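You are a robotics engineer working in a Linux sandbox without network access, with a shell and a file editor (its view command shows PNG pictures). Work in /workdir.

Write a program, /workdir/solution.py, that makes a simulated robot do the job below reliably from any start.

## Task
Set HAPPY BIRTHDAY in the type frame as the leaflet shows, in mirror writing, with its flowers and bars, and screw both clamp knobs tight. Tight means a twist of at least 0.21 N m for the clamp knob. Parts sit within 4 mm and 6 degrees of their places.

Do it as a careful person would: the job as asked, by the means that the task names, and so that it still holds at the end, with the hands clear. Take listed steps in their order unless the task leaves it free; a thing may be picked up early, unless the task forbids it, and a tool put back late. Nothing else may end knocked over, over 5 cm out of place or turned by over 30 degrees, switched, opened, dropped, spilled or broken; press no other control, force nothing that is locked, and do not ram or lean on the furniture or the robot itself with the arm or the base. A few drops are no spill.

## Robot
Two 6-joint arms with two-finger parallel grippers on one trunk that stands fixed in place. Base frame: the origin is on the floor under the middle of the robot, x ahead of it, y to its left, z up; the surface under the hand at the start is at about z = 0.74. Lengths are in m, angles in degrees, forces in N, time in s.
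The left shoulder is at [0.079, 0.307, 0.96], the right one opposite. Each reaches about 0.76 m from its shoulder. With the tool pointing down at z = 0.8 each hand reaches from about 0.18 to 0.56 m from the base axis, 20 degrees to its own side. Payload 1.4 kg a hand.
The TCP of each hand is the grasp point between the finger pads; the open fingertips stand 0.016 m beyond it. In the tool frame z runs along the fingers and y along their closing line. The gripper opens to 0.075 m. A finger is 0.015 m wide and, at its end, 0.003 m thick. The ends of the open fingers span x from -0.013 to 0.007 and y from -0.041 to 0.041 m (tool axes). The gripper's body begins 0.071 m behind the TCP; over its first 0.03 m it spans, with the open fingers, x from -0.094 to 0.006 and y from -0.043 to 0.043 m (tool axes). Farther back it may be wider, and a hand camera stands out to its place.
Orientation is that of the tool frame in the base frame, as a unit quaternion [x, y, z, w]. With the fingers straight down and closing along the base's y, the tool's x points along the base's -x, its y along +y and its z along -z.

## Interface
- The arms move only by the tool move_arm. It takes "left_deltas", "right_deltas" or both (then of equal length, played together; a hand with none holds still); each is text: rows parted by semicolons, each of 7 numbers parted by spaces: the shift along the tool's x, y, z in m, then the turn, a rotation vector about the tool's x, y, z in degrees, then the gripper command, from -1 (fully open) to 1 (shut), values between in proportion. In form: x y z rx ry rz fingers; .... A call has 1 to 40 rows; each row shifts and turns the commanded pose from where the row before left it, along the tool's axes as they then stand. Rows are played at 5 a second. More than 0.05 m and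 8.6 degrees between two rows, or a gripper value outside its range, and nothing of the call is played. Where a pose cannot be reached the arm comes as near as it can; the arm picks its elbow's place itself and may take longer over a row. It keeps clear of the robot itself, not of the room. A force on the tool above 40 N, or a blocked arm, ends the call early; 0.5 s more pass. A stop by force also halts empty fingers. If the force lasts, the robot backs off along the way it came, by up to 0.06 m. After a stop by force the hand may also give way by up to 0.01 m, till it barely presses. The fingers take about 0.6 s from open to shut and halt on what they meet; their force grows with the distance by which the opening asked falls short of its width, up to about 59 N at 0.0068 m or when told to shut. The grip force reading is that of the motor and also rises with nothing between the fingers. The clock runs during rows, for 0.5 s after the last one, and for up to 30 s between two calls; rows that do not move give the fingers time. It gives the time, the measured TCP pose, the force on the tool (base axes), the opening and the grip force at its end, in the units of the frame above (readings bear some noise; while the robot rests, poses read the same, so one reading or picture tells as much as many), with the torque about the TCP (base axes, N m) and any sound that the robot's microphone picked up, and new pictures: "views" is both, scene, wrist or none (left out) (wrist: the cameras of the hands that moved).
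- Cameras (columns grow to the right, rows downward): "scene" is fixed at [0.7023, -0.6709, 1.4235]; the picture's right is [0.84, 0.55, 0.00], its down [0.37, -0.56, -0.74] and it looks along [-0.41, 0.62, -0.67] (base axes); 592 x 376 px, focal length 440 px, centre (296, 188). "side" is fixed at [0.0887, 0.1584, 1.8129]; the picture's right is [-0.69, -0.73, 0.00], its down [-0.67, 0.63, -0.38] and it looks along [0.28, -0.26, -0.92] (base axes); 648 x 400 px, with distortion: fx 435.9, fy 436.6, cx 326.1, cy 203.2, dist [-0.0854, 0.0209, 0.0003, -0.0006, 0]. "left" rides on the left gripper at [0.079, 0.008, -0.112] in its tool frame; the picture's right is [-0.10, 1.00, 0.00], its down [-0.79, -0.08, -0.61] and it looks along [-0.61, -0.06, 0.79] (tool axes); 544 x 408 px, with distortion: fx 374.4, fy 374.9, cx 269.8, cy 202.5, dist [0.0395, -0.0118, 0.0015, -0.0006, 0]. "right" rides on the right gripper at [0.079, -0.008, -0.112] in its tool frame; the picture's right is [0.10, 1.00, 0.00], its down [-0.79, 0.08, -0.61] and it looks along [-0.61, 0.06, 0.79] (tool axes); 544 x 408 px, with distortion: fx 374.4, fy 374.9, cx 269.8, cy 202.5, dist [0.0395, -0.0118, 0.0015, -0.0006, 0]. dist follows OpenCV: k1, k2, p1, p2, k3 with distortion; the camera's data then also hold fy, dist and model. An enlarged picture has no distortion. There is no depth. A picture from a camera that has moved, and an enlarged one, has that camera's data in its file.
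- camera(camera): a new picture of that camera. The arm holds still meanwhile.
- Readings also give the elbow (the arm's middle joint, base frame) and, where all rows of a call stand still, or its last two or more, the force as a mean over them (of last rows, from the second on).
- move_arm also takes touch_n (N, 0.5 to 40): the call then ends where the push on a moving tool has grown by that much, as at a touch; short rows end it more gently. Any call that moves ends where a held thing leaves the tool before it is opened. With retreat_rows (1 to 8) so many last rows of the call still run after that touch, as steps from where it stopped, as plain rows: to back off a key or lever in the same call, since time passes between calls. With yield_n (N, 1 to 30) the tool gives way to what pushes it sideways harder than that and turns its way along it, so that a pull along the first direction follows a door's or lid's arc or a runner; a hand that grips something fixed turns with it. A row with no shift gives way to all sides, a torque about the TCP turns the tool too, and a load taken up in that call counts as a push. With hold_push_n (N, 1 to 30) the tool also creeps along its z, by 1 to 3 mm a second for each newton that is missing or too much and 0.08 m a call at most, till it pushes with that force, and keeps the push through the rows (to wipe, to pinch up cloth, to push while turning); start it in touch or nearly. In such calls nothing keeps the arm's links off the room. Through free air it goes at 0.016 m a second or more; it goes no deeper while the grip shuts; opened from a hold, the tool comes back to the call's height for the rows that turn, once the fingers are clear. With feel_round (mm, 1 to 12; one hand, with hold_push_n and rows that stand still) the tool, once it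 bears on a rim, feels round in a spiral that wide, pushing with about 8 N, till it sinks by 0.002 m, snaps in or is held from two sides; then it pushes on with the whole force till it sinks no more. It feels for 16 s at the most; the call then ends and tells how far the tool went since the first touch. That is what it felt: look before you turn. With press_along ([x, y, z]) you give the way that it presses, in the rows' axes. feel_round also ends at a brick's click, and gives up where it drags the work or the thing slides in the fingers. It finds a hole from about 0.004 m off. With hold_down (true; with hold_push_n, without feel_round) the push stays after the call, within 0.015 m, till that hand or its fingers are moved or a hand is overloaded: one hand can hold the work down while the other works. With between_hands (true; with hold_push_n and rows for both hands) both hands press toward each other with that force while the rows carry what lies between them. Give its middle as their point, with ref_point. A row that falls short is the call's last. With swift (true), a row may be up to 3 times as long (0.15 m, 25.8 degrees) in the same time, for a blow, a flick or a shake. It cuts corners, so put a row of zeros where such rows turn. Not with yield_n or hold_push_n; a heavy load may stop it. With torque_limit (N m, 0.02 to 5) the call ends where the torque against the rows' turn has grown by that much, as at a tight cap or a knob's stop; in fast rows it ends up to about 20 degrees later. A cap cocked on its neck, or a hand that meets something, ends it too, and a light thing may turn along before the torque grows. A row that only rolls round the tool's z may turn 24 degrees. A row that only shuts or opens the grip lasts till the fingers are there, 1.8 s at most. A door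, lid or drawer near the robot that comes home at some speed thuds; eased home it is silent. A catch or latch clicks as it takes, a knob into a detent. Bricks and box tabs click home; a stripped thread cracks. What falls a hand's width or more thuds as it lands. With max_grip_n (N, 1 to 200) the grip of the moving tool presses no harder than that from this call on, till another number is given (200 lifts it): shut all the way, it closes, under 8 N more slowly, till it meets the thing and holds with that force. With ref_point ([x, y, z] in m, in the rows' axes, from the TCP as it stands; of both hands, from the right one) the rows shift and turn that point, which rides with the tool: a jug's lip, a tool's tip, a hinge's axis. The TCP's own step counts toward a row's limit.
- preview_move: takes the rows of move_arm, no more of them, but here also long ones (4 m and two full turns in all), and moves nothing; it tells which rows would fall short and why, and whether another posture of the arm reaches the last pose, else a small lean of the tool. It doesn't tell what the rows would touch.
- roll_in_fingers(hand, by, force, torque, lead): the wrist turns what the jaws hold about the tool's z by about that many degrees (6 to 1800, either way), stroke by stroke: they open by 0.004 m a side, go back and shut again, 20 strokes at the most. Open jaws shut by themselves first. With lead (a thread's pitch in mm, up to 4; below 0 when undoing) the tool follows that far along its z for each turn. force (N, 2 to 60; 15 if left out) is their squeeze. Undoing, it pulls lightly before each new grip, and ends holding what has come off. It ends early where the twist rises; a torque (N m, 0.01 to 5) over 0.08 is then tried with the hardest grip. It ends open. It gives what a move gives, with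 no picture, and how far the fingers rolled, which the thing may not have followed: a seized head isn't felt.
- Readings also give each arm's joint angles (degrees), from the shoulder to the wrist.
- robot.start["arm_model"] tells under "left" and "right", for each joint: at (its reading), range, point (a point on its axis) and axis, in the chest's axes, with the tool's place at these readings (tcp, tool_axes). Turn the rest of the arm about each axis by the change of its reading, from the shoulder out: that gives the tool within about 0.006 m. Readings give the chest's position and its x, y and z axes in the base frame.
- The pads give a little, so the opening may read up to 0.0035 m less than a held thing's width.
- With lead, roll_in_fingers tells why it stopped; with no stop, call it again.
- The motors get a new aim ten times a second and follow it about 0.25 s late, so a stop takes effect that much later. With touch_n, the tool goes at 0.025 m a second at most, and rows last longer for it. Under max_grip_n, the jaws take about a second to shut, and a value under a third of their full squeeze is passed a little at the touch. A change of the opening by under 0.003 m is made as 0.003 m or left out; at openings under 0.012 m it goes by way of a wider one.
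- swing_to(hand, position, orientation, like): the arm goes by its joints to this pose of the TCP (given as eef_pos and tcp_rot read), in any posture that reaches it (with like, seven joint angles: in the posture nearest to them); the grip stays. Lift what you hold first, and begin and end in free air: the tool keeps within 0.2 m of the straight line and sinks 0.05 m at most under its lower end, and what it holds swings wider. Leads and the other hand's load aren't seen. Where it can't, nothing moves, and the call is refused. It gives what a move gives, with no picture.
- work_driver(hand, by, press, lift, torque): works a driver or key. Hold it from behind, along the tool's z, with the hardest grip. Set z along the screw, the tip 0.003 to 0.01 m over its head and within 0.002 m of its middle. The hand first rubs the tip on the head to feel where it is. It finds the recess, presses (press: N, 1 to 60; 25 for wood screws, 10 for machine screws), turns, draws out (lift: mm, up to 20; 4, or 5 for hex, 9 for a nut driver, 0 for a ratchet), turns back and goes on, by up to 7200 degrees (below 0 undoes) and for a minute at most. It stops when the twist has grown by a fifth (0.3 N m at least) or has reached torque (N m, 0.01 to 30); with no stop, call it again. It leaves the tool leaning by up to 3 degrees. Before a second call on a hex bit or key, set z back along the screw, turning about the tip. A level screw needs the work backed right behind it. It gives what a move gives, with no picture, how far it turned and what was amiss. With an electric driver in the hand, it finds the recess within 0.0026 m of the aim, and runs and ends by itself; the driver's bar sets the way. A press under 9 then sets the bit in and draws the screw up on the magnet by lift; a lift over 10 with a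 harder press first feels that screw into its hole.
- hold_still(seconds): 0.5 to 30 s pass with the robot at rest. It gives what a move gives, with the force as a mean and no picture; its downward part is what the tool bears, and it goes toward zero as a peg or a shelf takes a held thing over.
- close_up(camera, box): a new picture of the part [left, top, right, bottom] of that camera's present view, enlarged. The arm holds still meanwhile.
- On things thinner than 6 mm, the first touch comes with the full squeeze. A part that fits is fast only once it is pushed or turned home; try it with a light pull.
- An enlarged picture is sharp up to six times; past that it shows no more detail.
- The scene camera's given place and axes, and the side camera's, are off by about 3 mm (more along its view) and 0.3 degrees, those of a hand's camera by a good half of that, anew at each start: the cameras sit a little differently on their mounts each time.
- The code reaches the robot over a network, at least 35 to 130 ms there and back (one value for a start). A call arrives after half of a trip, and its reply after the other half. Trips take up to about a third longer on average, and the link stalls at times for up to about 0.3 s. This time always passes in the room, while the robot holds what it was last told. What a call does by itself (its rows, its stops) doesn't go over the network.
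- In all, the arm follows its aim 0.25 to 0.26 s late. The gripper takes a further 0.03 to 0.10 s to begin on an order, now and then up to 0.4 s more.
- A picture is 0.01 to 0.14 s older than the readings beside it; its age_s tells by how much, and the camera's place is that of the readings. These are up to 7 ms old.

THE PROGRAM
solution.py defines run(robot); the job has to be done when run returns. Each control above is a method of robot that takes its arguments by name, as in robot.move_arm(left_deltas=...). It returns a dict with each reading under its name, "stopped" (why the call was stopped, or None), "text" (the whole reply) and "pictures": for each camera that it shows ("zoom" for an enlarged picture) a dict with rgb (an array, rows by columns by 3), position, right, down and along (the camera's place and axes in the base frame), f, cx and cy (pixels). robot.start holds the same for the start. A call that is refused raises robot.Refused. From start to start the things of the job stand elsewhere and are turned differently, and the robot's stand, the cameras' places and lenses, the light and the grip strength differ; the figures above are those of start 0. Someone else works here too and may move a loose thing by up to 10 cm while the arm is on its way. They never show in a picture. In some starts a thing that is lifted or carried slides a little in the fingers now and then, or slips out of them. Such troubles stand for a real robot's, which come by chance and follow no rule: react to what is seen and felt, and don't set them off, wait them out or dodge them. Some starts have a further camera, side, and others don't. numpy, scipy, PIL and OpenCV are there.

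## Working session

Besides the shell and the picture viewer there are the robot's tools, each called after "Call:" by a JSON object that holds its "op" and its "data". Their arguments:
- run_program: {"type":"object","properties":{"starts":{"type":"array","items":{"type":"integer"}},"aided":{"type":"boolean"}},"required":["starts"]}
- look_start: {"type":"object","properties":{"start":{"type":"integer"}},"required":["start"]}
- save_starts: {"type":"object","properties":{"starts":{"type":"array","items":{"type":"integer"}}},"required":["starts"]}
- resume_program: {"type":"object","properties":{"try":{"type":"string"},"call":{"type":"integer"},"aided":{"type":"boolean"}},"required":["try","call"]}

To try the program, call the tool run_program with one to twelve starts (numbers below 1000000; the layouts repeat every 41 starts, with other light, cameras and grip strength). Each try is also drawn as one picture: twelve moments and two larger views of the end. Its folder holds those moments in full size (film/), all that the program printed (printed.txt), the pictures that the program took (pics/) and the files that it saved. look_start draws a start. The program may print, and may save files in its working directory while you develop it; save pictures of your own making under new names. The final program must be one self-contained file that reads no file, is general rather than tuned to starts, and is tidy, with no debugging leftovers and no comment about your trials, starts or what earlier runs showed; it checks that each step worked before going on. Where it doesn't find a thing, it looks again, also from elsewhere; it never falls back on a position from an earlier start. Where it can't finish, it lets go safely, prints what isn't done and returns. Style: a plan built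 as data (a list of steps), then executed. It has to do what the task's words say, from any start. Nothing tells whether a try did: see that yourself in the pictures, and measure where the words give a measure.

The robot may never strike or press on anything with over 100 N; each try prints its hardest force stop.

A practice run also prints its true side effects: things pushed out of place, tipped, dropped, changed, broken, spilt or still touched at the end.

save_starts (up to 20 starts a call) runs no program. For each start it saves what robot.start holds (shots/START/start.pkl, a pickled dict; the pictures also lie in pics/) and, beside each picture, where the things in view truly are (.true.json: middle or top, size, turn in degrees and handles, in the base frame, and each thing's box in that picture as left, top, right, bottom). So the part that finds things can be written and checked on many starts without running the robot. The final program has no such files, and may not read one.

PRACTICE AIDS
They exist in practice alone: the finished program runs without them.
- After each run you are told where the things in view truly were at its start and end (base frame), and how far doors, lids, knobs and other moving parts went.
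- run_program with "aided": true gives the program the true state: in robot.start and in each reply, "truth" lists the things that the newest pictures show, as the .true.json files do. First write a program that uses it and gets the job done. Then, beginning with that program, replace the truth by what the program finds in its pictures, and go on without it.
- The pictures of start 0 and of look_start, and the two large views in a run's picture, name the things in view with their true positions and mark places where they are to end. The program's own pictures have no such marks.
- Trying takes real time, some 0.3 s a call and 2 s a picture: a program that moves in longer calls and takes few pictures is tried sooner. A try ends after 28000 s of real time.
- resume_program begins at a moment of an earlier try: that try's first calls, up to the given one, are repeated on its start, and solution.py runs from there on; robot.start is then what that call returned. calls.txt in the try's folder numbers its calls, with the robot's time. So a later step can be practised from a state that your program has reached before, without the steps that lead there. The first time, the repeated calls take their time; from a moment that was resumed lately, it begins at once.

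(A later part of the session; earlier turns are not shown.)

```bash
cd /workdir; cat src/e_arm.py
```

```text
# ---------------------------------------------------------------- moving an arm

FULL_OPENING = 0.075
# A joint that moves one way stays behind its aim by  way * (a + b |torque|) + c own weight's torque + d + e load's torque.
FRICTION = np.array([[.27, 0, 0, 0, 0], [.4, .1, -.03, 0, -.7], [.45, .06, 0, 0, -.7]] + [[.58, .13, 0, 0, -5]] * 3) * DEG
FRICTION_DOUBT = np.array([[.1, 0, 0, .03, 0], [.2, .04, .06, .1, .4], [.2, .05, .06, .1, .4]] + [[.2, .1, .15, .08, 3]] * 3) * DEG
SCATTER = np.array([0.12, 0.25, 0.28, 0.14, 0.14, 0.14]) * DEG
JOINT_SETS = np.array(list(itertools.product((False, True), repeat=6)))


class Trouble(Exception):
    """A step did not go as it should."""


def eased(n):
    """n rising shares of a way, slow at both ends."""
    pace = np.minimum(1, np.minimum(np.arange(n) + 1, n - np.arange(n) - 0.4) / 2.5)
    return np.cumsum(pace) / pace.sum()


class Arm:
    """One arm. Poses given to it are true poses; it makes up for the joints' errors, play and friction."""

    def __init__(self, robot, world, hand):
        self.robot, self.world, self.hand = robot, world, hand
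        self.friction = FRICTION.copy()
        self.friction_cov = np.array([np.diag(d ** 2) for d in FRICTION_DOUBT])
        self.opening, self.view = FULL_OPENING, None
        self.grasp = self.first_grasp = self.held_width = self.dropped = None
        self.grasp_share, self.command_known = 0.0, False
        self.q, self.lash = None, np.zeros(6)
        self.read(robot.start)
        self.command = fk(hand, self.q)

    @property
    def tool(self):
        return self.world.tool(self.hand)

    @property
    def held(self):
        return self.world.held[self.hand]

    def read(self, reply):
        q = np.array(reply[self.hand + '_joint angles'])[[0, 1, 3, 4, 5, 6]] * DEG
        J = jacobian(self.hand, q)[:3]
        miss = reply[self.hand + '_eef_pos'] - fk(self.hand, q)[:3, 3]
        q = q + J.T @ np.linalg.solve(J @ J.T + 0.02 * np.eye(3), miss)
        if self.q is not None:
            self.lash = np.clip(self.lash + (q - self.q) / PLAY, -1, 1)
        self.q, self.width, self.reply = q, reply[self.hand + '_grip_width'], reply
        self.world.note_joints(self.hand, q, self.lash)

    def drag_terms(self, q, way):
        own, whole = [weight_torques(self.hand, q, load) for load in (0, self.world.load(self.hand))]
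        return np.c_[way, way * abs(whole), own, np.ones(6), whole - own]

    def learn_friction(self, way):
        behind, all_terms = ik(self.hand, self.command) - self.q, self.drag_terms(self.q, way)
        if abs(way * (behind - (all_terms * self.friction).sum(1))).max() > 2 * DEG:
            self.command_known = False
        for j, terms in enumerate(all_terms if self.command_known else ()):
            self.friction_cov[j, 3, 3] += (0.15 * SCATTER[j]) ** 2
            miss, gain = behind[j] - terms @ self.friction[j], self.friction_cov[j] @ terms
            if way[j]:
                doubt = terms @ gain + SCATTER[j] ** 2 + miss ** 2 / 4
                self.friction[j] += gain * miss / doubt
                self.friction_cov[j] -= np.outer(gain, gain) / doubt

    def learn_drift(self, way):
        """With the elbow nearly straight, a millimetre's error in the commanded pose is a degree of the elbow: take it out."""
        aim = ik(self.hand, self.command)
        if way[2] and self.q[2] < BEND + 35 * DEG:
            miss = aim[2] - self.q[2] - (self.drag_terms(self.q, way) * self.friction)[2].sum()
            self.command = fk(self.hand, aim - 0.7 * miss * np.array([0, -0.5, 1, -0.5, 0, 0]))

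    def send(self, poses, rest=0, **options):
        """Play commanded poses as rows, then rest rows; a row that falls short is the last."""
        rows, fingers, before = [], 1 - 2 * self.opening / FULL_OPENING, self.command
        for T in poses:
            step = inv(before) @ T
            spin = rotvec(step[:3, :3])
            n = int(max(np.linalg.norm(step[:3, 3]) / 0.048, np.linalg.norm(spin) / (8.4 * DEG))) + 1
            rows += [[*(step[:3, 3] @ rot(spin * k / n) / n), *(spin / n / DEG), fingers] for k in range(n)]
            before = T
        rows += [[0, 0, 0, 0, 0, 0, fingers]] * rest
        self.command = before
        for k in range(0, len(rows), 40):
            text = ';'.join(' '.join(f'{v:.7f}' for v in row) for row in rows[k:k + 40])
            self.read(self.robot.move_arm(**{self.hand + '_deltas': text}, **options))
            if self.reply['stopped'] or 'out of reach' in self.reply['text']:
                self.command, self.command_known = fk(self.hand, self.q), False
                break
        reason = self.reply['stopped']
        if self.held and (self.width < self.held_width / 2 or 'left the tool' in (reason or '')):
            self.dropped, self.world.held[self.hand] = self.held.kind, None
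            raise Trouble(f'the {self.dropped} slipped from the fingers')
        if reason:
            raise Trouble(f'the {self.hand} arm was {reason}')

    def swing(self, q):
        """Go by the joints to these readings; afterwards the commanded pose is known exactly."""
        T = fk(self.hand, q)
        self.robot.swing_to(hand=self.hand, position=T[:3, 3].tolist(), orientation=Rotation.from_matrix(T[:3, :3]).as_quat().tolist(),
                            like=(np.insert(q, 2, 0) / DEG).tolist())
        self.command, self.command_known = T, True
        self.send([], rest=2)

    def follow(self, path, rest=2, touching=False, **options):
        """Lead the true joint angles through path, aiming ahead of each joint by its friction."""
        before, q, way, ways, aims = self.world.angles(self.hand), self.q, np.zeros(6), [], []
        start, roam = self.q, abs(np.array(path) - before).max(0)
        for angles in path:
            way = np.where((abs(angles - before) > 0.004 * DEG) & (roam > 0.06 * DEG), np.sign(angles - before), way)
            lash = np.where(way == 0, self.lash, way)
            q = angles - self.world.bends(self.hand, q + angles - before, lash)
            if not aims:
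                aims.append(start + (self.drag_terms(start, 0.8 * way) * self.friction).sum(1))
            aims.append(q + (self.drag_terms(q, way) * self.friction).sum(1))
            ways.append(way)
            before = angles
        lowest = np.maximum(LOW + DEG, [-9, -9, BEND + 8 * DEG, -9, -9, -9])
        self.send([fk(self.hand, np.clip(aim, lowest, HIGH - DEG)) for aim in aims], rest, **options)
        last = np.vstack([start, *path])[-4:]
        sure = (way * (self.q - start) > 0.3 * DEG) & (np.array(ways[-3:]) == way).all(0)
        self.lash = np.where(abs(last[-1] - last[0]) > 0.5 * DEG, way, self.lash) if len(path) > 3 else self.lash
        self.world.joints[self.hand] = self.q, self.lash
        if not touching:
            moved = np.sign(self.q - start) * (abs(self.q - start) > 0.3 * DEG)
            self.learn_drift(moved if len(path) < 3 else way * sure)
            self.learn_friction(way * sure)

    def glide(self, *goals, pace=10 * MM, **options):
        """Move the tool along straight lines through these poses."""
        T, path = self.tool, []
        for goal in goals:
            d = offset(T, goal)
            n = int(max(np.linalg.norm(d[:3]) / pace, np.linalg.norm(d[3:]) / (0.35 * DEG * pace / MM))) + 2
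            path += [self.world.angles_for(self.hand, nudge(T, d * share)) for share in eased(n)]
            T = goal
        self.follow(path, **options)

    def settle(self, goal, tolerance, point):
        """Trim the pose until the tool's point is within tolerance (a nudge) of where goal has it.

        Each joint that is moved brings its own scatter, so only the most useful ones are; one that sticks is urged harder.
        """
        urge = np.zeros(6)
        for attempt in itertools.count():
            self.resync()
            T, angles = self.tool, self.world.angles(self.hand)
            miss = offset(T @ shift(point), goal @ shift(point)) / tolerance
            J = carry(T[:3, :3] @ point) @ jacobian(self.hand, angles) / tolerance[:, None]
            choices = []
            for used in JOINT_SETS:
                A = J * used
                step = np.linalg.solve(A.T @ A + np.eye(6) / (8 * DEG) ** 2, A.T @ miss)
                choices.append((((miss - A @ step) ** 2).sum() + 0.5 * ((A * SCATTER) ** 2).sum(), step))
            step = min(choices, key=lambda choice: choice[0])[1]
            if abs(miss).max() < (1 if attempt < 4 else 2) or attempt == 7 or not step.any():
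                return abs(miss).max()
            urge *= urge * step > 0
            self.follow([angles + (step + urge) * share for share in ((0.6, 1) if abs(step).max() > DEG else (1,))], rest=1)
            stuck = (self.world.angles(self.hand) - angles) * step < 0.3 * step ** 2
            urge = stuck * np.clip(urge + 0.7 * step, -0.8 * DEG, 0.8 * DEG)

    def bulk(self):
        """Points on the hand and on what it holds, in the tool's frame."""
        points = hand_points(self.opening, self.width)
        return np.vstack([points, apply(self.grasp, self.held.shape.corners)]) if self.held else points

    def route(self, q0, q1):
        """Joint angles from q0 to q1 that arch over the things on the table; None if something is in the way."""
        mount, zero, points = self.world.mount(self.hand), self.world.errors[self.hand][ZERO], self.bulk()

        def gap(q):
            return min(self.world.easel.gap(apply(mount @ fk(self.hand, q), points)).min(), stand_gap(fk(self.hand, q - zero)))

        poses = mount @ fk(self.hand, np.linspace(q0, q1, 9))
        length = max(max(np.linalg.norm(d[:3]) / 0.045, np.linalg.norm(d[3:]) / (8 * DEG)) for d in map(offset, poses, poses[1:]))
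        low, high = [apply(T, points)[:, 2].min() for T in (poses[0], poses[-1])]
        margin = min(0.014, gap(q0) - 0.004, gap(q1) - 0.004)
        path = []
        for share in eased(int(8 * length) + 4):
            T, height = mount @ fk(self.hand, q0 + (q1 - q0) * share), low + (high - low) * share
            arch = min(1, 8 * length * min(share, 1 - share)) * max(0, self.world.cruise + 12 * MM - height)
            for lift in height + np.array([arch, 0]) - apply(T, points)[:, 2].min():
                lifted = shift(lift * Z) @ T
                q = self.world.angles_for(self.hand, lifted if lift > 0 or np.isfinite(self.world.strain(self.hand, lifted)) else T)
                if gap(q) > margin:
                    path.append(q)
                    break
            else:
                return None
        return path

    def rise(self):
        """Lift the hand till it is above everything on the table."""
        goal = self.above(self.tool)
        if (goal - self.tool)[2, 3] > 6 * MM:
            self.glide(goal, rest=1)
        self.resync()

    def resync(self):
        """In free air, make the commanded pose known again."""
        if not self.command_known and stand_gap(self.command) > 0.02:
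            with suppress(self.robot.Refused):
                self.swing(self.q + (self.drag_terms(self.q, np.zeros(6)) * self.friction).sum(1))

    def travel(self, goal):
        """Go through free air to a pose above the things, if need be drawing the hand in on the way."""
        self.rise()
        hand, base = self.hand, shoulder(self.hand) * [1, 1, 0]
        q0, q1 = self.world.angles(hand), self.world.angles_for(hand, goal)
        azimuth = -SIDE[hand] * np.clip((q0[0] + q1[0]) / 2, -40 * DEG, 50 * DEG)
        middles = [np.r_[ik(hand, downward(base + rot(azimuth * Z) @ p, azimuth))[:5], (q0[5] + q1[5]) / 2] for p in ([.36, 0, .86], [.32, 0, 1])]
        drawn = [[self.world.angles_for(hand, shift(d * unit((base - T[:3, 3]) * [1, 1, 0])) @ T) for T in (self.tool, goal)] for d in (0.08, 0.16)]
        detours = [[]] + [[q] for q in [*middles, *drawn[0], *drawn[1]]] + [[a, q, b] for (a, b), q in itertools.product(drawn, middles)]
        for vias in detours:
            poses = [self.world.mount(hand) @ fk(hand, q) for q in vias]
            if all(np.isfinite(self.world.strain(hand, T)) and self.world.easel.gap(apply(T, self.bulk())).min() > 0.012 for T in poses):
                legs = [self.route(a, b) for a, b in zip([q0, *vias], [*vias, q1])]
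                if None not in legs:
                    self.follow(sum(legs, []))
                    if np.linalg.norm(offset(self.tool, goal)[:3]) < 0.03:
                        return self.resync()
                    break
        raise Trouble(f'no free way for the {hand} arm')

    def home(self):
        s = SIDE[self.hand]
        return downward([0.21, 0.45 * s, 0.98], 45 * DEG * s)

    @property
    def parked(self):
        return np.linalg.norm(offset(self.tool, self.home())[:3]) < 0.04

    def park(self):
        if not self.parked:
            self.travel(self.home())

    def above(self, T):
        """T, raised till the hand and its load are over everything on the table."""
        return raised(T, max(0, self.world.cruise - apply(T, self.bulk())[:, 2].min()))

    def picture(self):
        """A picture from the hand's camera, once the arm is at rest."""
        for _ in range(3):
            picture = self.robot.camera(camera=self.hand)['pictures'][self.hand]
            if (abs(offset(fk(self.hand, self.q) @ HAND_CAMERA[self.hand], camera_pose(picture))) < spread(1.3, 0.25)).all():
                break
            self.send([], rest=2)
        return View(picture, self.hand)

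    def blind_view(self):
        """What the camera could see past the shut fingers, for planning a look."""
        view = View(self.robot.start['pictures'][self.hand], self.hand)
        view.T = HAND_CAMERA[self.hand]
        view.cover(np.vstack([FINGER, FINGER * [1, -1, 1]]))
        view.cover(prism(rectangle(0.096, 0.14, (-0.042, 0)), -0.09, -0.056))
        return view

    def take(self, thing, grasp):
        self.world.held[self.hand], self.grasp, self.first_grasp, self.grasp_share, self.held_width = thing, grasp, grasp, 0.0, self.width

    def fingers(self, opening, **options):
        self.opening = float(np.clip(opening, 0, FULL_OPENING))
        if opening:
            self.world.held[self.hand] = None
        self.send([], rest=1, **options)
```

```bash
cd /workdir; cat src/f_plan.py
```

```text
# ---------------------------------------------------------------- choosing a grip and a way in

TIP = np.array([0.001, 0, FINGERTIP])
FINGER_BODY = Solids.around(FINGER[:8], FINGER[4:])
RELAY_COST, SWITCH_COST, TURN_COST = 7, 1, 25


@dataclass
class Grip:
    """The tool's pose in a thing's own axes, and the thing's width between the fingers.

    A rough grip may turn the thing against the pads, and only serves to take it to a better place on the table.
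    """
    T: np.ndarray
    width: float
    cost: float
    rough: bool = False


@dataclass
class Seat:
    """Where a thing goes, in the frame's axes: poses in free air, poses in touch, and how it lies when let go.

    The fingers open by release each, and then shove it that far toward the far rail.
    """
    clear: list
    touch: list
    home: np.ndarray
    release: float
    axis: np.ndarray = None
    shove: float = 0.0
    stud: bool = False


@dataclass
class Stroke:
    """The shut fingers of a hand, turned as T, go from start to end; that moves a thing by way."""
    cost: float
    hand: str = None
    T: np.ndarray = None
    start: np.ndarray = None
    end: np.ndarray = None
    way: np.ndarray = None


@dataclass
class Move:
    """A thing at T is taken to a seat, or, with none, to wherever its grasp then allows."""
    cost: float
    thing: Thing
    T: np.ndarray
    hand: str
    grip: Grip
    seat: Seat
    opening: float = None


def distrust(tool, failed, width=20 * DEG):
    """A cost for turning the hand much as it was in these poses, in which it failed."""
    return sum(5 * np.exp(-(offset(tool, T)[3:] ** 2).sum() / width ** 2) for T in failed)


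def gripping_faces(kind):
    """For each way to close on an upright thing: the turn, the width, places along it (mm) and the fingertips' height."""
    if kind == 'knob':
        return [(yaw * DEG, 2 * KNOB_RADIUS, [0], KNOB_HEAD + 2 * MM) for yaw in range(0, 180, 15)]
    if kind == 'clamp':
        return [(0, HANDLE[1], [0], CLAMP[2] + 6 * MM), (np.pi / 2, HANDLE[0], [0], CLAMP[2] + 5 * MM)]
    if kind == 'bar':
        return [(0, BAR[1], [0, -20, 20, -40, 40], 7 * MM)]
    return [(0, DEPTH, [0, -2, -4], WOOD - 9.5 * MM), (np.pi / 2, WIDTH[kind], [0], WOOD - 11 * MM)]


def exact_grips(kind):
    slide = 20 if kind == 'bar' else 3
    return [Grip(downward([x * MM, 0, z], yaw + back, lean * DEG) @ shift(-TIP), width, ((lean - 12) / 25) ** 2 + (x / slide) ** 2 / 2)
            for yaw, width, places, z in gripping_faces(kind) for x, back, lean in itertools.product(places, (0, np.pi), range(-10, 45, 10))]


def pinch_lines(kind):
    """The ways across a thing that is not round, however it lies: the line, the width and its middle."""
    middle = SHAPES[kind].middle
    if kind == 'clamp':
        return ([(axis, HANDLE @ axis, (CLAMP[2] + HANDLE[2] / 2) * Z) for axis in (X, Y)]
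                + [(axis, CLAMP @ axis, [x, 0, CLAMP[2] / 2]) for axis in (Y, Z) for x in (-0.025, 0.025)])
    if kind == 'bar':
        return [(axis, BAR @ axis, middle + x * X) for axis in (Y, Z) for x in (0, -0.035, 0.035)]
    return [(X, WIDTH[kind], middle), (Y, DEPTH, middle), (Z, RELIEF, middle)]


def squared(grasp, kind, width):
    """A rough grasp once the pads have turned the thing flat against them; the opening tells which faces they hold."""
    line = grasp[1, :3]
    level = unit(line * [1, 1, 0])
    options = [(level, width)] if kind == 'knob' else [(axis * np.copysign(1, axis @ line), across) for axis, across, _ in pinch_lines(kind)]
    if kind in WIDTH:
        options.append((level, np.hypot(WIDTH[kind], DEPTH) - 2 * MM))
    axis, _ = min(options, key=lambda option: abs(option[1] - width - MM) / (8 * MM) - option[0] @ line)
    spin = np.cross(grasp[:3, :3] @ axis, Y)
    return turn(unit(spin + 1e-12) * np.arccos(min(1, axis @ line)), TIP) @ grasp


def rough_grips(kind):
    faces = [(*face, 0) for face in gripping_faces(kind)]
    skews, tilts = [0] if kind == 'knob' else [0, -8, 8, -16, 16], [0, -12, 12]
    if kind in WIDTH:
        faces = [(yaw, width, [0, 6 - (WIDTH[kind] + DEPTH - width) / 2 / MM], z, 0) for yaw, width, _, z, _ in faces]
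        faces += [(s * np.arctan2(WIDTH[kind], DEPTH), np.hypot(WIDTH[kind], DEPTH), [0], WOOD - 9 * MM, 2) for s in (-1, 1)]
        faces += [(0, DEPTH, [0], WOOD - 4.5 * MM, 3)]
    elif kind != 'knob':
        width = (BAR if kind == 'bar' else CLAMP)[1]
        faces += [(0, width, [-66, -52, 52, 66] + [-32, 32] * (kind == 'clamp'), 8 * MM, 0)]
        skews, tilts = [0, -4, 4], [0, -10, 10, -20, 20, -28, 28]
    options = []
    for yaw, width, places, z, cost in faces:
        for x, back, skewed, tilt, lean in itertools.product(places, (0, 180), skews, tilts, [*range(-35, 45, 7), 46, 50]):
            past = 6 * np.sin(lean * DEG) * (kind == 'knob')
            T = (flat(0, 0, yaw + back * DEG, z + max(0, abs(tilt) - 12) * 0.15 * MM) @ flat((x + past) * MM, 0, skewed * DEG, 0)
                 @ turn(tilt * DEG * X) @ downward(np.zeros(3), 0, lean * DEG))
            awry = (skewed / 12) ** 2 + (tilt / 9) ** 2 + abs(x) / 4 if kind in WIDTH else (skewed / 3) ** 2 + (tilt / 12) ** 2 + abs(x) / 30
            options.append(Grip(T @ shift(-TIP), width + 0.2 * MM * (abs(skewed) + abs(tilt)), cost + awry + (lean / 40) ** 2, True))
    return options


def any_grips(thing):
    """Grips for a thing that lies anyhow, in groups that differ only in how deep the fingers reach."""
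    R, groups = thing.T[:3, :3], []
    if thing.kind == 'knob':
        level = np.arctan2(R[2, 1], R[2, 0]) + np.pi / 2
        lines = [(rot((level + a * DEG) * Z)[:, 0], 2 * KNOB_RADIUS, (KNOB_HEAD + KNOB_TOP) / 2 * Z) for a in range(0, 180, 45)]
    else:
        lines = pinch_lines(thing.kind)
    for (axis, width, centre), sign, lean in itertools.product(lines, (1, -1), (-36, -28, -15, 0, 15, 30, 40, 46, 52)):
        if abs(R[2] @ axis) < 0.72:
            down = unit(axis * (R[2] @ axis) - R[2])
            T = pose(np.c_[np.cross(sign * axis, down), sign * axis, down], centre) @ turn(-lean * DEG * Y)
            groups.append([Grip(T @ shift(depth * MM * Z - TIP), width, cost + (lean / 50) ** 2, True)
                           for depth, cost in ((4, 0), (1, 1), (-2.5, 4), (-6, 9))])
    return groups


GRIPS = {kind: exact_grips(kind) for kind in STOCK}


def block_seat(x, y, gap, height, shove):
    """A block goes in tipped back, so that the far finger clears the bar, and slides up to its right neighbour."""
    home = flat(x - 1.5 * MM, y, -np.pi / 2, BED)
    tipped = turn(-20 * DEG * Y, home[:3, 3] - DEPTH / 2 * X) @ home
    clear, touch = [(0, gap, 24 * MM), (0, gap, height)], [(0, -3 * MM, height), (0, -2.5 * MM, -MM)]
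    return Seat(*[[shift(p) @ tipped for p in points] for points in (clear, touch)], shift(1.5 * MM * X) @ home, 7 * MM, X, shove)


def bar_seat(x, gap, shove):
    """A bar goes in right end first, slides up to the side rail and is levelled."""
    home = flat(x - gap, 0, np.pi / 2, BED)
    corner = home[:3, 3] - [BAR[1] / 2, INSIDE[1] - 1 * MM, 0]
    clear, touch = [(0, 5, 24, 5), (0, 5, 3, 5)], [(0, -4, 2, 5), (0, -3.5, -1, 0)]
    return Seat(*[[shift(np.array(p[:3]) * MM) @ turn(p[3] * DEG * X, corner) @ turn(-15 * DEG * Y, corner) @ home for p in points]
                  for points in (clear, touch)], shift(gap * bool(shove) * X) @ home, 3.5 * MM, X, shove)


def clamp_seat(x):
    """The clamp bar is slid up level to the type, above the studs' posts, then goes down like a spacing bar."""
    home = flat(x, 0, np.pi / 2, BED)
    corner = home[:3, 3] - [0, INSIDE[1] - 1 * MM, 0]
    back = (STUDS[0, 0] + 2.3 * MM - x + CLAMP[1] / 2) / 2 / MM
    clear = [(back, 5, 30, 0), (back, 5, 17, 0)]
    touch = [(3.5, 5, 16, 0), (2, 5, -0.5, 4.8), (1.5, -5, 0, 4.8), (1.5, -4.5, -2, 0)]
    return Seat(*[[shift(np.array(p[:3]) * MM) @ turn(p[3] * DEG * X, corner) @ home for p in points] for points in (clear, touch)],
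                home, 3 * MM)


def knob_seat(stud, yaw=0.0):
    """A knob is brought over its stud and pressed lightly onto it."""
    top = flat(*stud, yaw, STUD_TOP)
    return Seat([shift(z * MM * Z) @ top for z in (10, 3)], [shift(-8 * MM * Z) @ top], shift(-3 * MM * Z) @ top, 6 * MM, stud=True)


def table_seat(home, held=None):
    """A place on the table; the thing may be let go tilted, as held, to drop back on its face."""
    held = home if held is None else held
    return Seat([shift(10 * MM * Z) @ held], [shift(-1.5 * MM * Z) @ held], home, 6 * MM)


class Planner:
    def __init__(self, world):
        self.world, self.failed_grips = world, []

    def awkwardness(self, points):
        """How far these points lie outside the part of the table where the hands work well."""
        hemmed = np.maximum(0, 0.075 - self.world.easel.gap(points * [1, 1, 0] + (TABLE + 0.07) * Z))
        return np.maximum(0, remoteness(points) - 0.55) + np.maximum(0, 0.28 - points[:, 0]) + hemmed

    def crowding(self, tools, openings, thing):
        """A cost for the hand's nearness to anything but this thing at these poses."""
        world, gap = self.world, 1.0
        centre = tools[-1][:3, 3]
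        room = world.solids([thing], centre, 0.2)
        corners = np.vstack([apply(t.T, t.shape.corners) for t in world.things if t is not thing])
        corners = corners[np.linalg.norm(corners - centre, axis=1) < 0.08]
        for T, opening in itertools.product(tools, openings):
            points = apply(T, hand_points(opening))
            body = points[:len(HAND_POINTS)]
            local = apply(inv(T), corners)
            local[:, 1] = abs(local[:, 1]) - opening / 2
            gap = min(gap, room.gap(points).min(), points[:, 2].min() - TABLE, body[:, 2].min() - TABLE - 0.008,
                      room.gap(body).min() - 0.005, FINGER_BODY.gap(local).min(initial=1))
        return np.inf if gap < -2 * MM else (max(0, 3.5 * MM - gap) / (1.5 * MM)) ** 2

    def taking(self, T, grip, thing):
        """The cost of the hand's way down to a thing at T, and how wide it opens for that."""
        tools = [raised(T @ grip.T, z) for z in (0.02, 0.01, 0)]
        options, shut = [], self.crowding(tools[2:], [grip.width], thing)
        for spare, cost in ((0.018, 0), (0.011, 2), (0.007, 6)):
            if not options or min(options)[0] > cost:
                options.append((max(shut, self.crowding(tools, [grip.width + spare], thing)) + cost, grip.width + spare))
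        return min(options)

    def putting(self, seat, grip, thing):
        frame = self.world.frame.T
        last = seat.touch[-1]
        rest = pose(last[:3, :3], last[:3, 3] + (seat.home[:3, 3] - last[:3, 3]) * [0, 1, 0] + MM * Z)
        return max(self.crowding([frame @ T @ grip.T for T in seat.clear], [grip.width], thing),
                   self.crowding([frame @ rest @ grip.T], [grip.width, grip.width + 2 * seat.release], thing))

    def reach(self, hand, poses, options):
        """Strain of the arm for each of the thing's poses (first axes) and grips (last axis), there and above."""
        tools = poses[..., None, :, :] @ np.array([grip.T for grip in options])
        return np.maximum(self.world.strain(hand, tools), self.world.strain(hand, raised(tools, 0.03)))

    def swivel(self, hand, stud, tool):
        """The longest clockwise turn, from one heading to another, of a knob on this stud with the tool so placed on it."""
        yaws = np.arange(360, -360, -4) * DEG
        poses = self.world.frame.T @ np.array([flat(*stud, yaw, POST_TOP + 8 * MM) for yaw in yaws])
        costs = self.reach(hand, poses, [Grip(tool, 0, 0)])[:, 0]
        run = max((list(run) for free, run in itertools.groupby(range(len(yaws)), lambda k: costs[k] < 4) if free), key=len, default=[0])
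        return yaws[run[0]], yaws[run[-1]]

    def final_grips(self, hand, thing, seat):
        """The cost of each grip for bringing the thing into its seat with this hand."""
        options, frame = GRIPS[thing.kind], self.world.frame.T
        if seat.stud:
            leans = {round(grip.T[2, 0], 3): grip.T for grip in options}
            sweeps = {lean: -np.diff(self.swivel(hand, seat.home[:2, 3], T))[0] for lean, T in leans.items()}
            return np.array([20 / sweep + 4 * abs(grip.T[2, 0]) if (sweep := sweeps[round(grip.T[2, 0], 3)]) > 1 else np.inf for grip in options])
        costs = 2 * self.reach(hand, frame @ np.array(seat.clear + seat.touch), options).max(0)
        for k, grip in enumerate(options):
            if seat.axis is not None and abs((seat.home @ grip.T)[:3, 1] @ seat.axis) < 0.9:
                costs[k] = np.inf
            if np.isfinite(costs[k]):
                costs[k] += grip.cost + self.putting(seat, grip, thing) + distrust(grip.T, self.failed_grips, 12 * DEG)
        return costs

    def seat_cost(self, kind, seat):
        return min(self.final_grips(hand, Thing(kind, None), seat).min() for hand in SIDE)

    def free_spots(self, thing):
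        """Poses on the table, among the other things, with room around them."""
        world = self.world
        area = ConvexHull([t.T[:2, 3] for t in world.things] + world.found_at).equations
        spots = grid(np.arange(0.2, 0.7, 0.025), np.arange(-0.5, 0.55, 0.025), [TABLE])
        spots = spots[(spots[:, :2] @ area[:, :2].T + area[:, 2]).max(1) < -0.005]
        room = world.solids([thing])
        gaps = room.gap(spots + 4 * MM * Z)
        poses = np.array([flat(x, y, yaw) for (x, y, _), yaw in
                          itertools.product(spots[gaps >= min(0.036, np.percentile(gaps, 90))], np.arange(0, 360, 30) * DEG)])
        if thing.shape.radius > 0.05:
            gaps = np.array([room.gap(apply(T, np.linspace([-0.085, 0, 0.004], [0.085, 0, 0.004], 9))).min() for T in poses])
            poses = poses[gaps >= min(0.024, np.percentile(gaps, 98))]
        return poses

    def relays(self, thing, T, hand, options, spots, onward):
        """Moves of a thing at T to one of these spots, from each of which it costs onward to go on."""
        costs = self.reach(hand, T, options) + [grip.cost for grip in options]
        moves = []
        for k in np.flatnonzero(np.isfinite(costs)):
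            totals = costs[k] + onward + self.reach(hand, spots, [options[k]])[:, 0] + 4 * np.linalg.norm(spots[:, :3, 3] - T[:3, 3], axis=1)
            moves += [Move(RELAY_COST + totals[i], thing, T, hand, options[k], table_seat(self.world.in_frame(spots[i])))
                      for i in np.argsort(totals)[:12:4] if np.isfinite(totals[i])]
        return moves

    def plan(self, things, seat, busy):
        """The best next move for one of these things: into the seat, or to a place on the table that suits it better."""
        kind = things[0].kind
        final = {hand: self.final_grips(hand, things[0], seat) + SWITCH_COST * (hand != busy) for hand in SIDE}
        options, moves = GRIPS[kind], []
        starts = [(thing, thing.T @ turn(yaw * Z)) for thing in things for yaw in (0, np.pi)[:1 + (kind in TWO_WAYS)]]
        for (thing, T), hand in itertools.product(starts, SIDE):
            costs = self.reach(hand, T, options) + final[hand]
            moves += [Move(cost, thing, T, hand, grip, seat) for cost, grip in zip(costs, options) if np.isfinite(cost)]
        best, least = self.cheapest(moves, seat), min(costs.min() for costs in final.values())
        if best is None or best.cost > RELAY_COST + least:
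            spots = self.free_spots(things[0])
            onward = np.min([(self.reach(hand, spots, options) + final[hand]).min(1) for hand in SIDE], 0)
            moves = [move for (thing, T), hand in itertools.product(starts, SIDE) for move in self.relays(thing, T, hand, options, spots, onward)]
            best = self.cheapest(moves, seat, best)
        if best is None or best.cost > 3 * RELAY_COST + least:
            best = self.cheapest([move for thing in things for move in self.rough_moves(thing, 2.5 * RELAY_COST + least)], seat, best)
        return best

    def rough_moves(self, thing, onward=0.0):
        options, moves = rough_grips(thing.kind), []
        for hand in SIDE:
            costs = self.reach(hand, thing.T, options) + [grip.cost for grip in options]
            moves += [Move(costs[k] + onward, thing, thing.T, hand, options[k], None) for k in np.argsort(costs)[:200] if np.isfinite(costs[k])]
        return moves

    def set_downs(self, thing, hand, grip, spots, here):
        """Seats on the table for a thing in this grip, with their costs: the nearer to upright it comes to lie, the cheaper."""
        seats, kind = [], thing.kind
        bother = 4 * np.linalg.norm(spots[:, :3, 3] - here, axis=1) + 200 * self.awkwardness(spots[:, :3, 3])
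        for rank, R in attitudes(kind):
            tilts = [a * R @ grip.T[:3, 1] for a in (0, -12, 12, -22, 22)] + [a * X for a in (-38, 38) if kind == 'bar' and not rank]
            for tilt in tilts:
                held = lying(kind, rot(tilt * DEG) @ R)
                tool = held @ grip.T
                if tool[2, 2] < -0.55 and apply(tool, HAND_POINTS)[:, 2].min() > 0.01:
                    costs = self.reach(hand, spots @ held, [grip])[:, 0] + bother + TURN_COST * rank + tilt @ tilt / 11 ** 2
                    seats += [(costs[i], table_seat(self.world.in_frame(spots[i]) @ lying(kind, R), self.world.in_frame(spots[i]) @ held))
                              for i in np.argsort(costs)[:20:4] if np.isfinite(costs[i])]
        return seats

    def righting(self, thing):
        """The best move to bring a fallen thing to the table, upright or nearer to it."""
        moves, spots = [], self.free_spots(thing)
        for group, hand in itertools.product(any_grips(thing), SIDE):
            costs = self.reach(hand, thing.T, group) + [grip.cost for grip in group]
            totals = [cost + self.taking(thing.T, grip, thing)[0] if np.isfinite(cost) else cost for cost, grip in zip(costs, group)]
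            k = np.argmin(totals)
            if np.isfinite(totals[k]):
                moves += [Move(costs[k] + cost, thing, thing.T, hand, group[k], seat)
                          for cost, seat in self.set_downs(thing, hand, group[k], spots, thing.middle)]
        return self.cheapest(moves, None)

    def cheapest(self, moves, seat, best=None):
        """The best of these moves once the room for the hand is reckoned in."""
        for move in sorted(moves, key=lambda move: move.cost):
            if best is not None and move.cost > best.cost:
                break
            extra, move.opening = self.taking(move.T, move.grip, move.thing)
            extra += distrust(move.T @ move.grip.T, move.thing.failures[1:])
            relay = move.seat is not None and move.seat is not seat and np.isfinite(extra)
            move.cost += extra + (self.putting(move.seat, move.grip, move.thing) if relay else 0)
            if move.cost < (best.cost if best else np.inf):
                best = move
        return best

    def takeable(self, thing):
        """The least cost of gripping a thing where it lies."""
        options = GRIPS[thing.kind]
        moves = [Move(cost, thing, thing.T, hand, grip, None) for hand in SIDE
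                 for cost, grip in zip(self.reach(hand, thing.T, options), options) if np.isfinite(cost)]
        return getattr(self.cheapest(moves, None), 'cost', np.inf)

    def best_stroke(self, strokes, touched):
        """The best of these strokes once the room for the hand is reckoned in."""
        best = Stroke(np.inf)
        for stroke in sorted(strokes, key=lambda stroke: stroke.cost)[:400]:
            if stroke.cost < best.cost:
                stroke.cost += self.crowding([shift(stroke.start + z * Z) @ stroke.T for z in (0.015, 0)], [0], touched)
                if touched:
                    stroke.cost += distrust(stroke.T, touched.failures[1:])
                    stroke.cost += self.crowding([shift(p) @ stroke.T for p in ((stroke.start + stroke.end) / 2, stroke.end)], [0], touched)
                best = min(best, stroke, key=lambda stroke: stroke.cost)
        return best

    def stroke_strain(self, hand, turns, *places):
        """The arm's greatest strain with each of these turns at these places."""
        tools = np.array([turns] * len(places))
        for stack, place in zip(tools, places):
            stack[:, :3, 3] += place
        return self.world.strain(hand, tools).max(0)

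    def pushing(self, start, end):
        way = unit(end - start)
        turns = np.array([turn(-tilt * np.cross(Z, way)) @ downward(np.zeros(3), np.arctan2(way[1], way[0]) + yaw, lean) @ shift(-TIP)
                          for tilt, yaw, lean in grid([10, 20, 30, 40], [-90, 0, 90, 180], range(-10, 45, 10)) * DEG])
        return self.best_stroke([Stroke(cost + 3 * (1 + T[2, 2]), hand, T, start, end) for hand in SIDE
                                 for cost, T in zip(self.stroke_strain(hand, turns, start, end, start + 0.025 * Z), turns)], None)

    def free_ways(self, thing):
        """For each direction in which a thing can slide to a handier place: the way, and a cost that falls with the gain."""
        room, paper, ways = self.world.solids([thing]), KDTree(self.world.paper), []
        rim = apply(thing.T, thing.shape.edges[:, :3]) * [1, 1, 0] + (TABLE + 3 * MM) * Z
        least = min(4 * MM, room.gap(rim).min() - MM)
        for yaw in np.arange(0, 360, 10) * DEG:
            steps = np.arange(1, 7)[:, None] * 7 * MM * rot(yaw * Z)[:, 0]
            free = np.array(list(itertools.takewhile(lambda way: room.gap(rim + way).min() > least, steps))).reshape(-1, 3)
            gains = self.awkwardness(thing.middle[None]) - self.awkwardness(thing.middle + free)
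            shoves = np.cumsum([paper.query(rim + way)[0].min() < 7 * MM for way in free])
            costs = [200 * max(0, 0.02 - room.gap(rim + way).min()) + 4 * shove - 400 * gain for way, shove, gain in zip(free, shoves, gains)]
            ways += [(way, cost) for way, cost, gain in zip(free, costs, gains) if cost == min(costs) and gain > 4 * MM]
        return ways

    def sweeping(self, thing):
        """The best stroke to sweep a thing to a handier place, hooking it or pushing it aside with the shut fingers."""
        fingers, strokes = hand_points(0)[len(HAND_POINTS):], []
        fingers, backs = fingers[fingers[:, 2] > -0.04], np.arange(0, 64, 2) * MM
        top, ways = apply(thing.T, thing.shape.corners)[:, 2].max(), self.free_ways(thing)
        for hand, depth in itertools.product(SIDE, np.array([6, 11, 16]) * MM):
            out = thing.middle - shoulder(hand)
            turns = np.array([downward(np.zeros(3), np.arctan2(out[1], out[0]) + yaw, lean) @ turn(roll * Z) for yaw, lean, roll in
                              grid(range(-30, 31, 10), [20, 30, 40, 46, 50, 54, 57, 60, 63], [0, -45, 45, -75, 75, -90, 90]) * DEG])
            turns[:, :3, 3] = -turns[:, :3, :3] @ TIP + 9 * MM * unit(turns[:, :3, 2] * [1, 1, 0])
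            through = np.r_[thing.middle[:2], max(top - depth, TABLE + 4 * MM)]
            turns[:, 2, 3] -= [apply(T, fingers)[:, 2].min() for T in turns]
            turns = turns[np.isfinite(self.stroke_strain(hand, turns, through))
                          & [apply(T, HAND_POINTS)[:, 2].min() + through[2] > TABLE + 7 * MM for T in turns]]
            for way, gain in ways if len(turns) else ():
                points = np.array([apply(T, fingers) for T in turns])[:, None] + (through - backs[:, None] * unit(way))[:, None]
                gaps = thing.solids.gap(points.reshape(-1, 3)).reshape(points.shape[:-1]).min(-1)
                touch, clear = [backs[(gaps > gap).argmax(1)] for gap in (0, 3.5 * MM)]
                starts, ends = through - clear[:, None] * unit(way), through - touch[:, None] * unit(way) + way
                costs = self.stroke_strain(hand, turns, starts, ends, starts + 0.03 * Z) + gain + ((clear - touch) / (7 * MM)) ** 2 + 0.015 / depth
                strokes += [Stroke(costs[k], hand, turns[k], starts[k], ends[k], way) for k in np.flatnonzero(np.isfinite(costs) & (clear > touch))]
        return self.best_stroke(strokes, thing)
```

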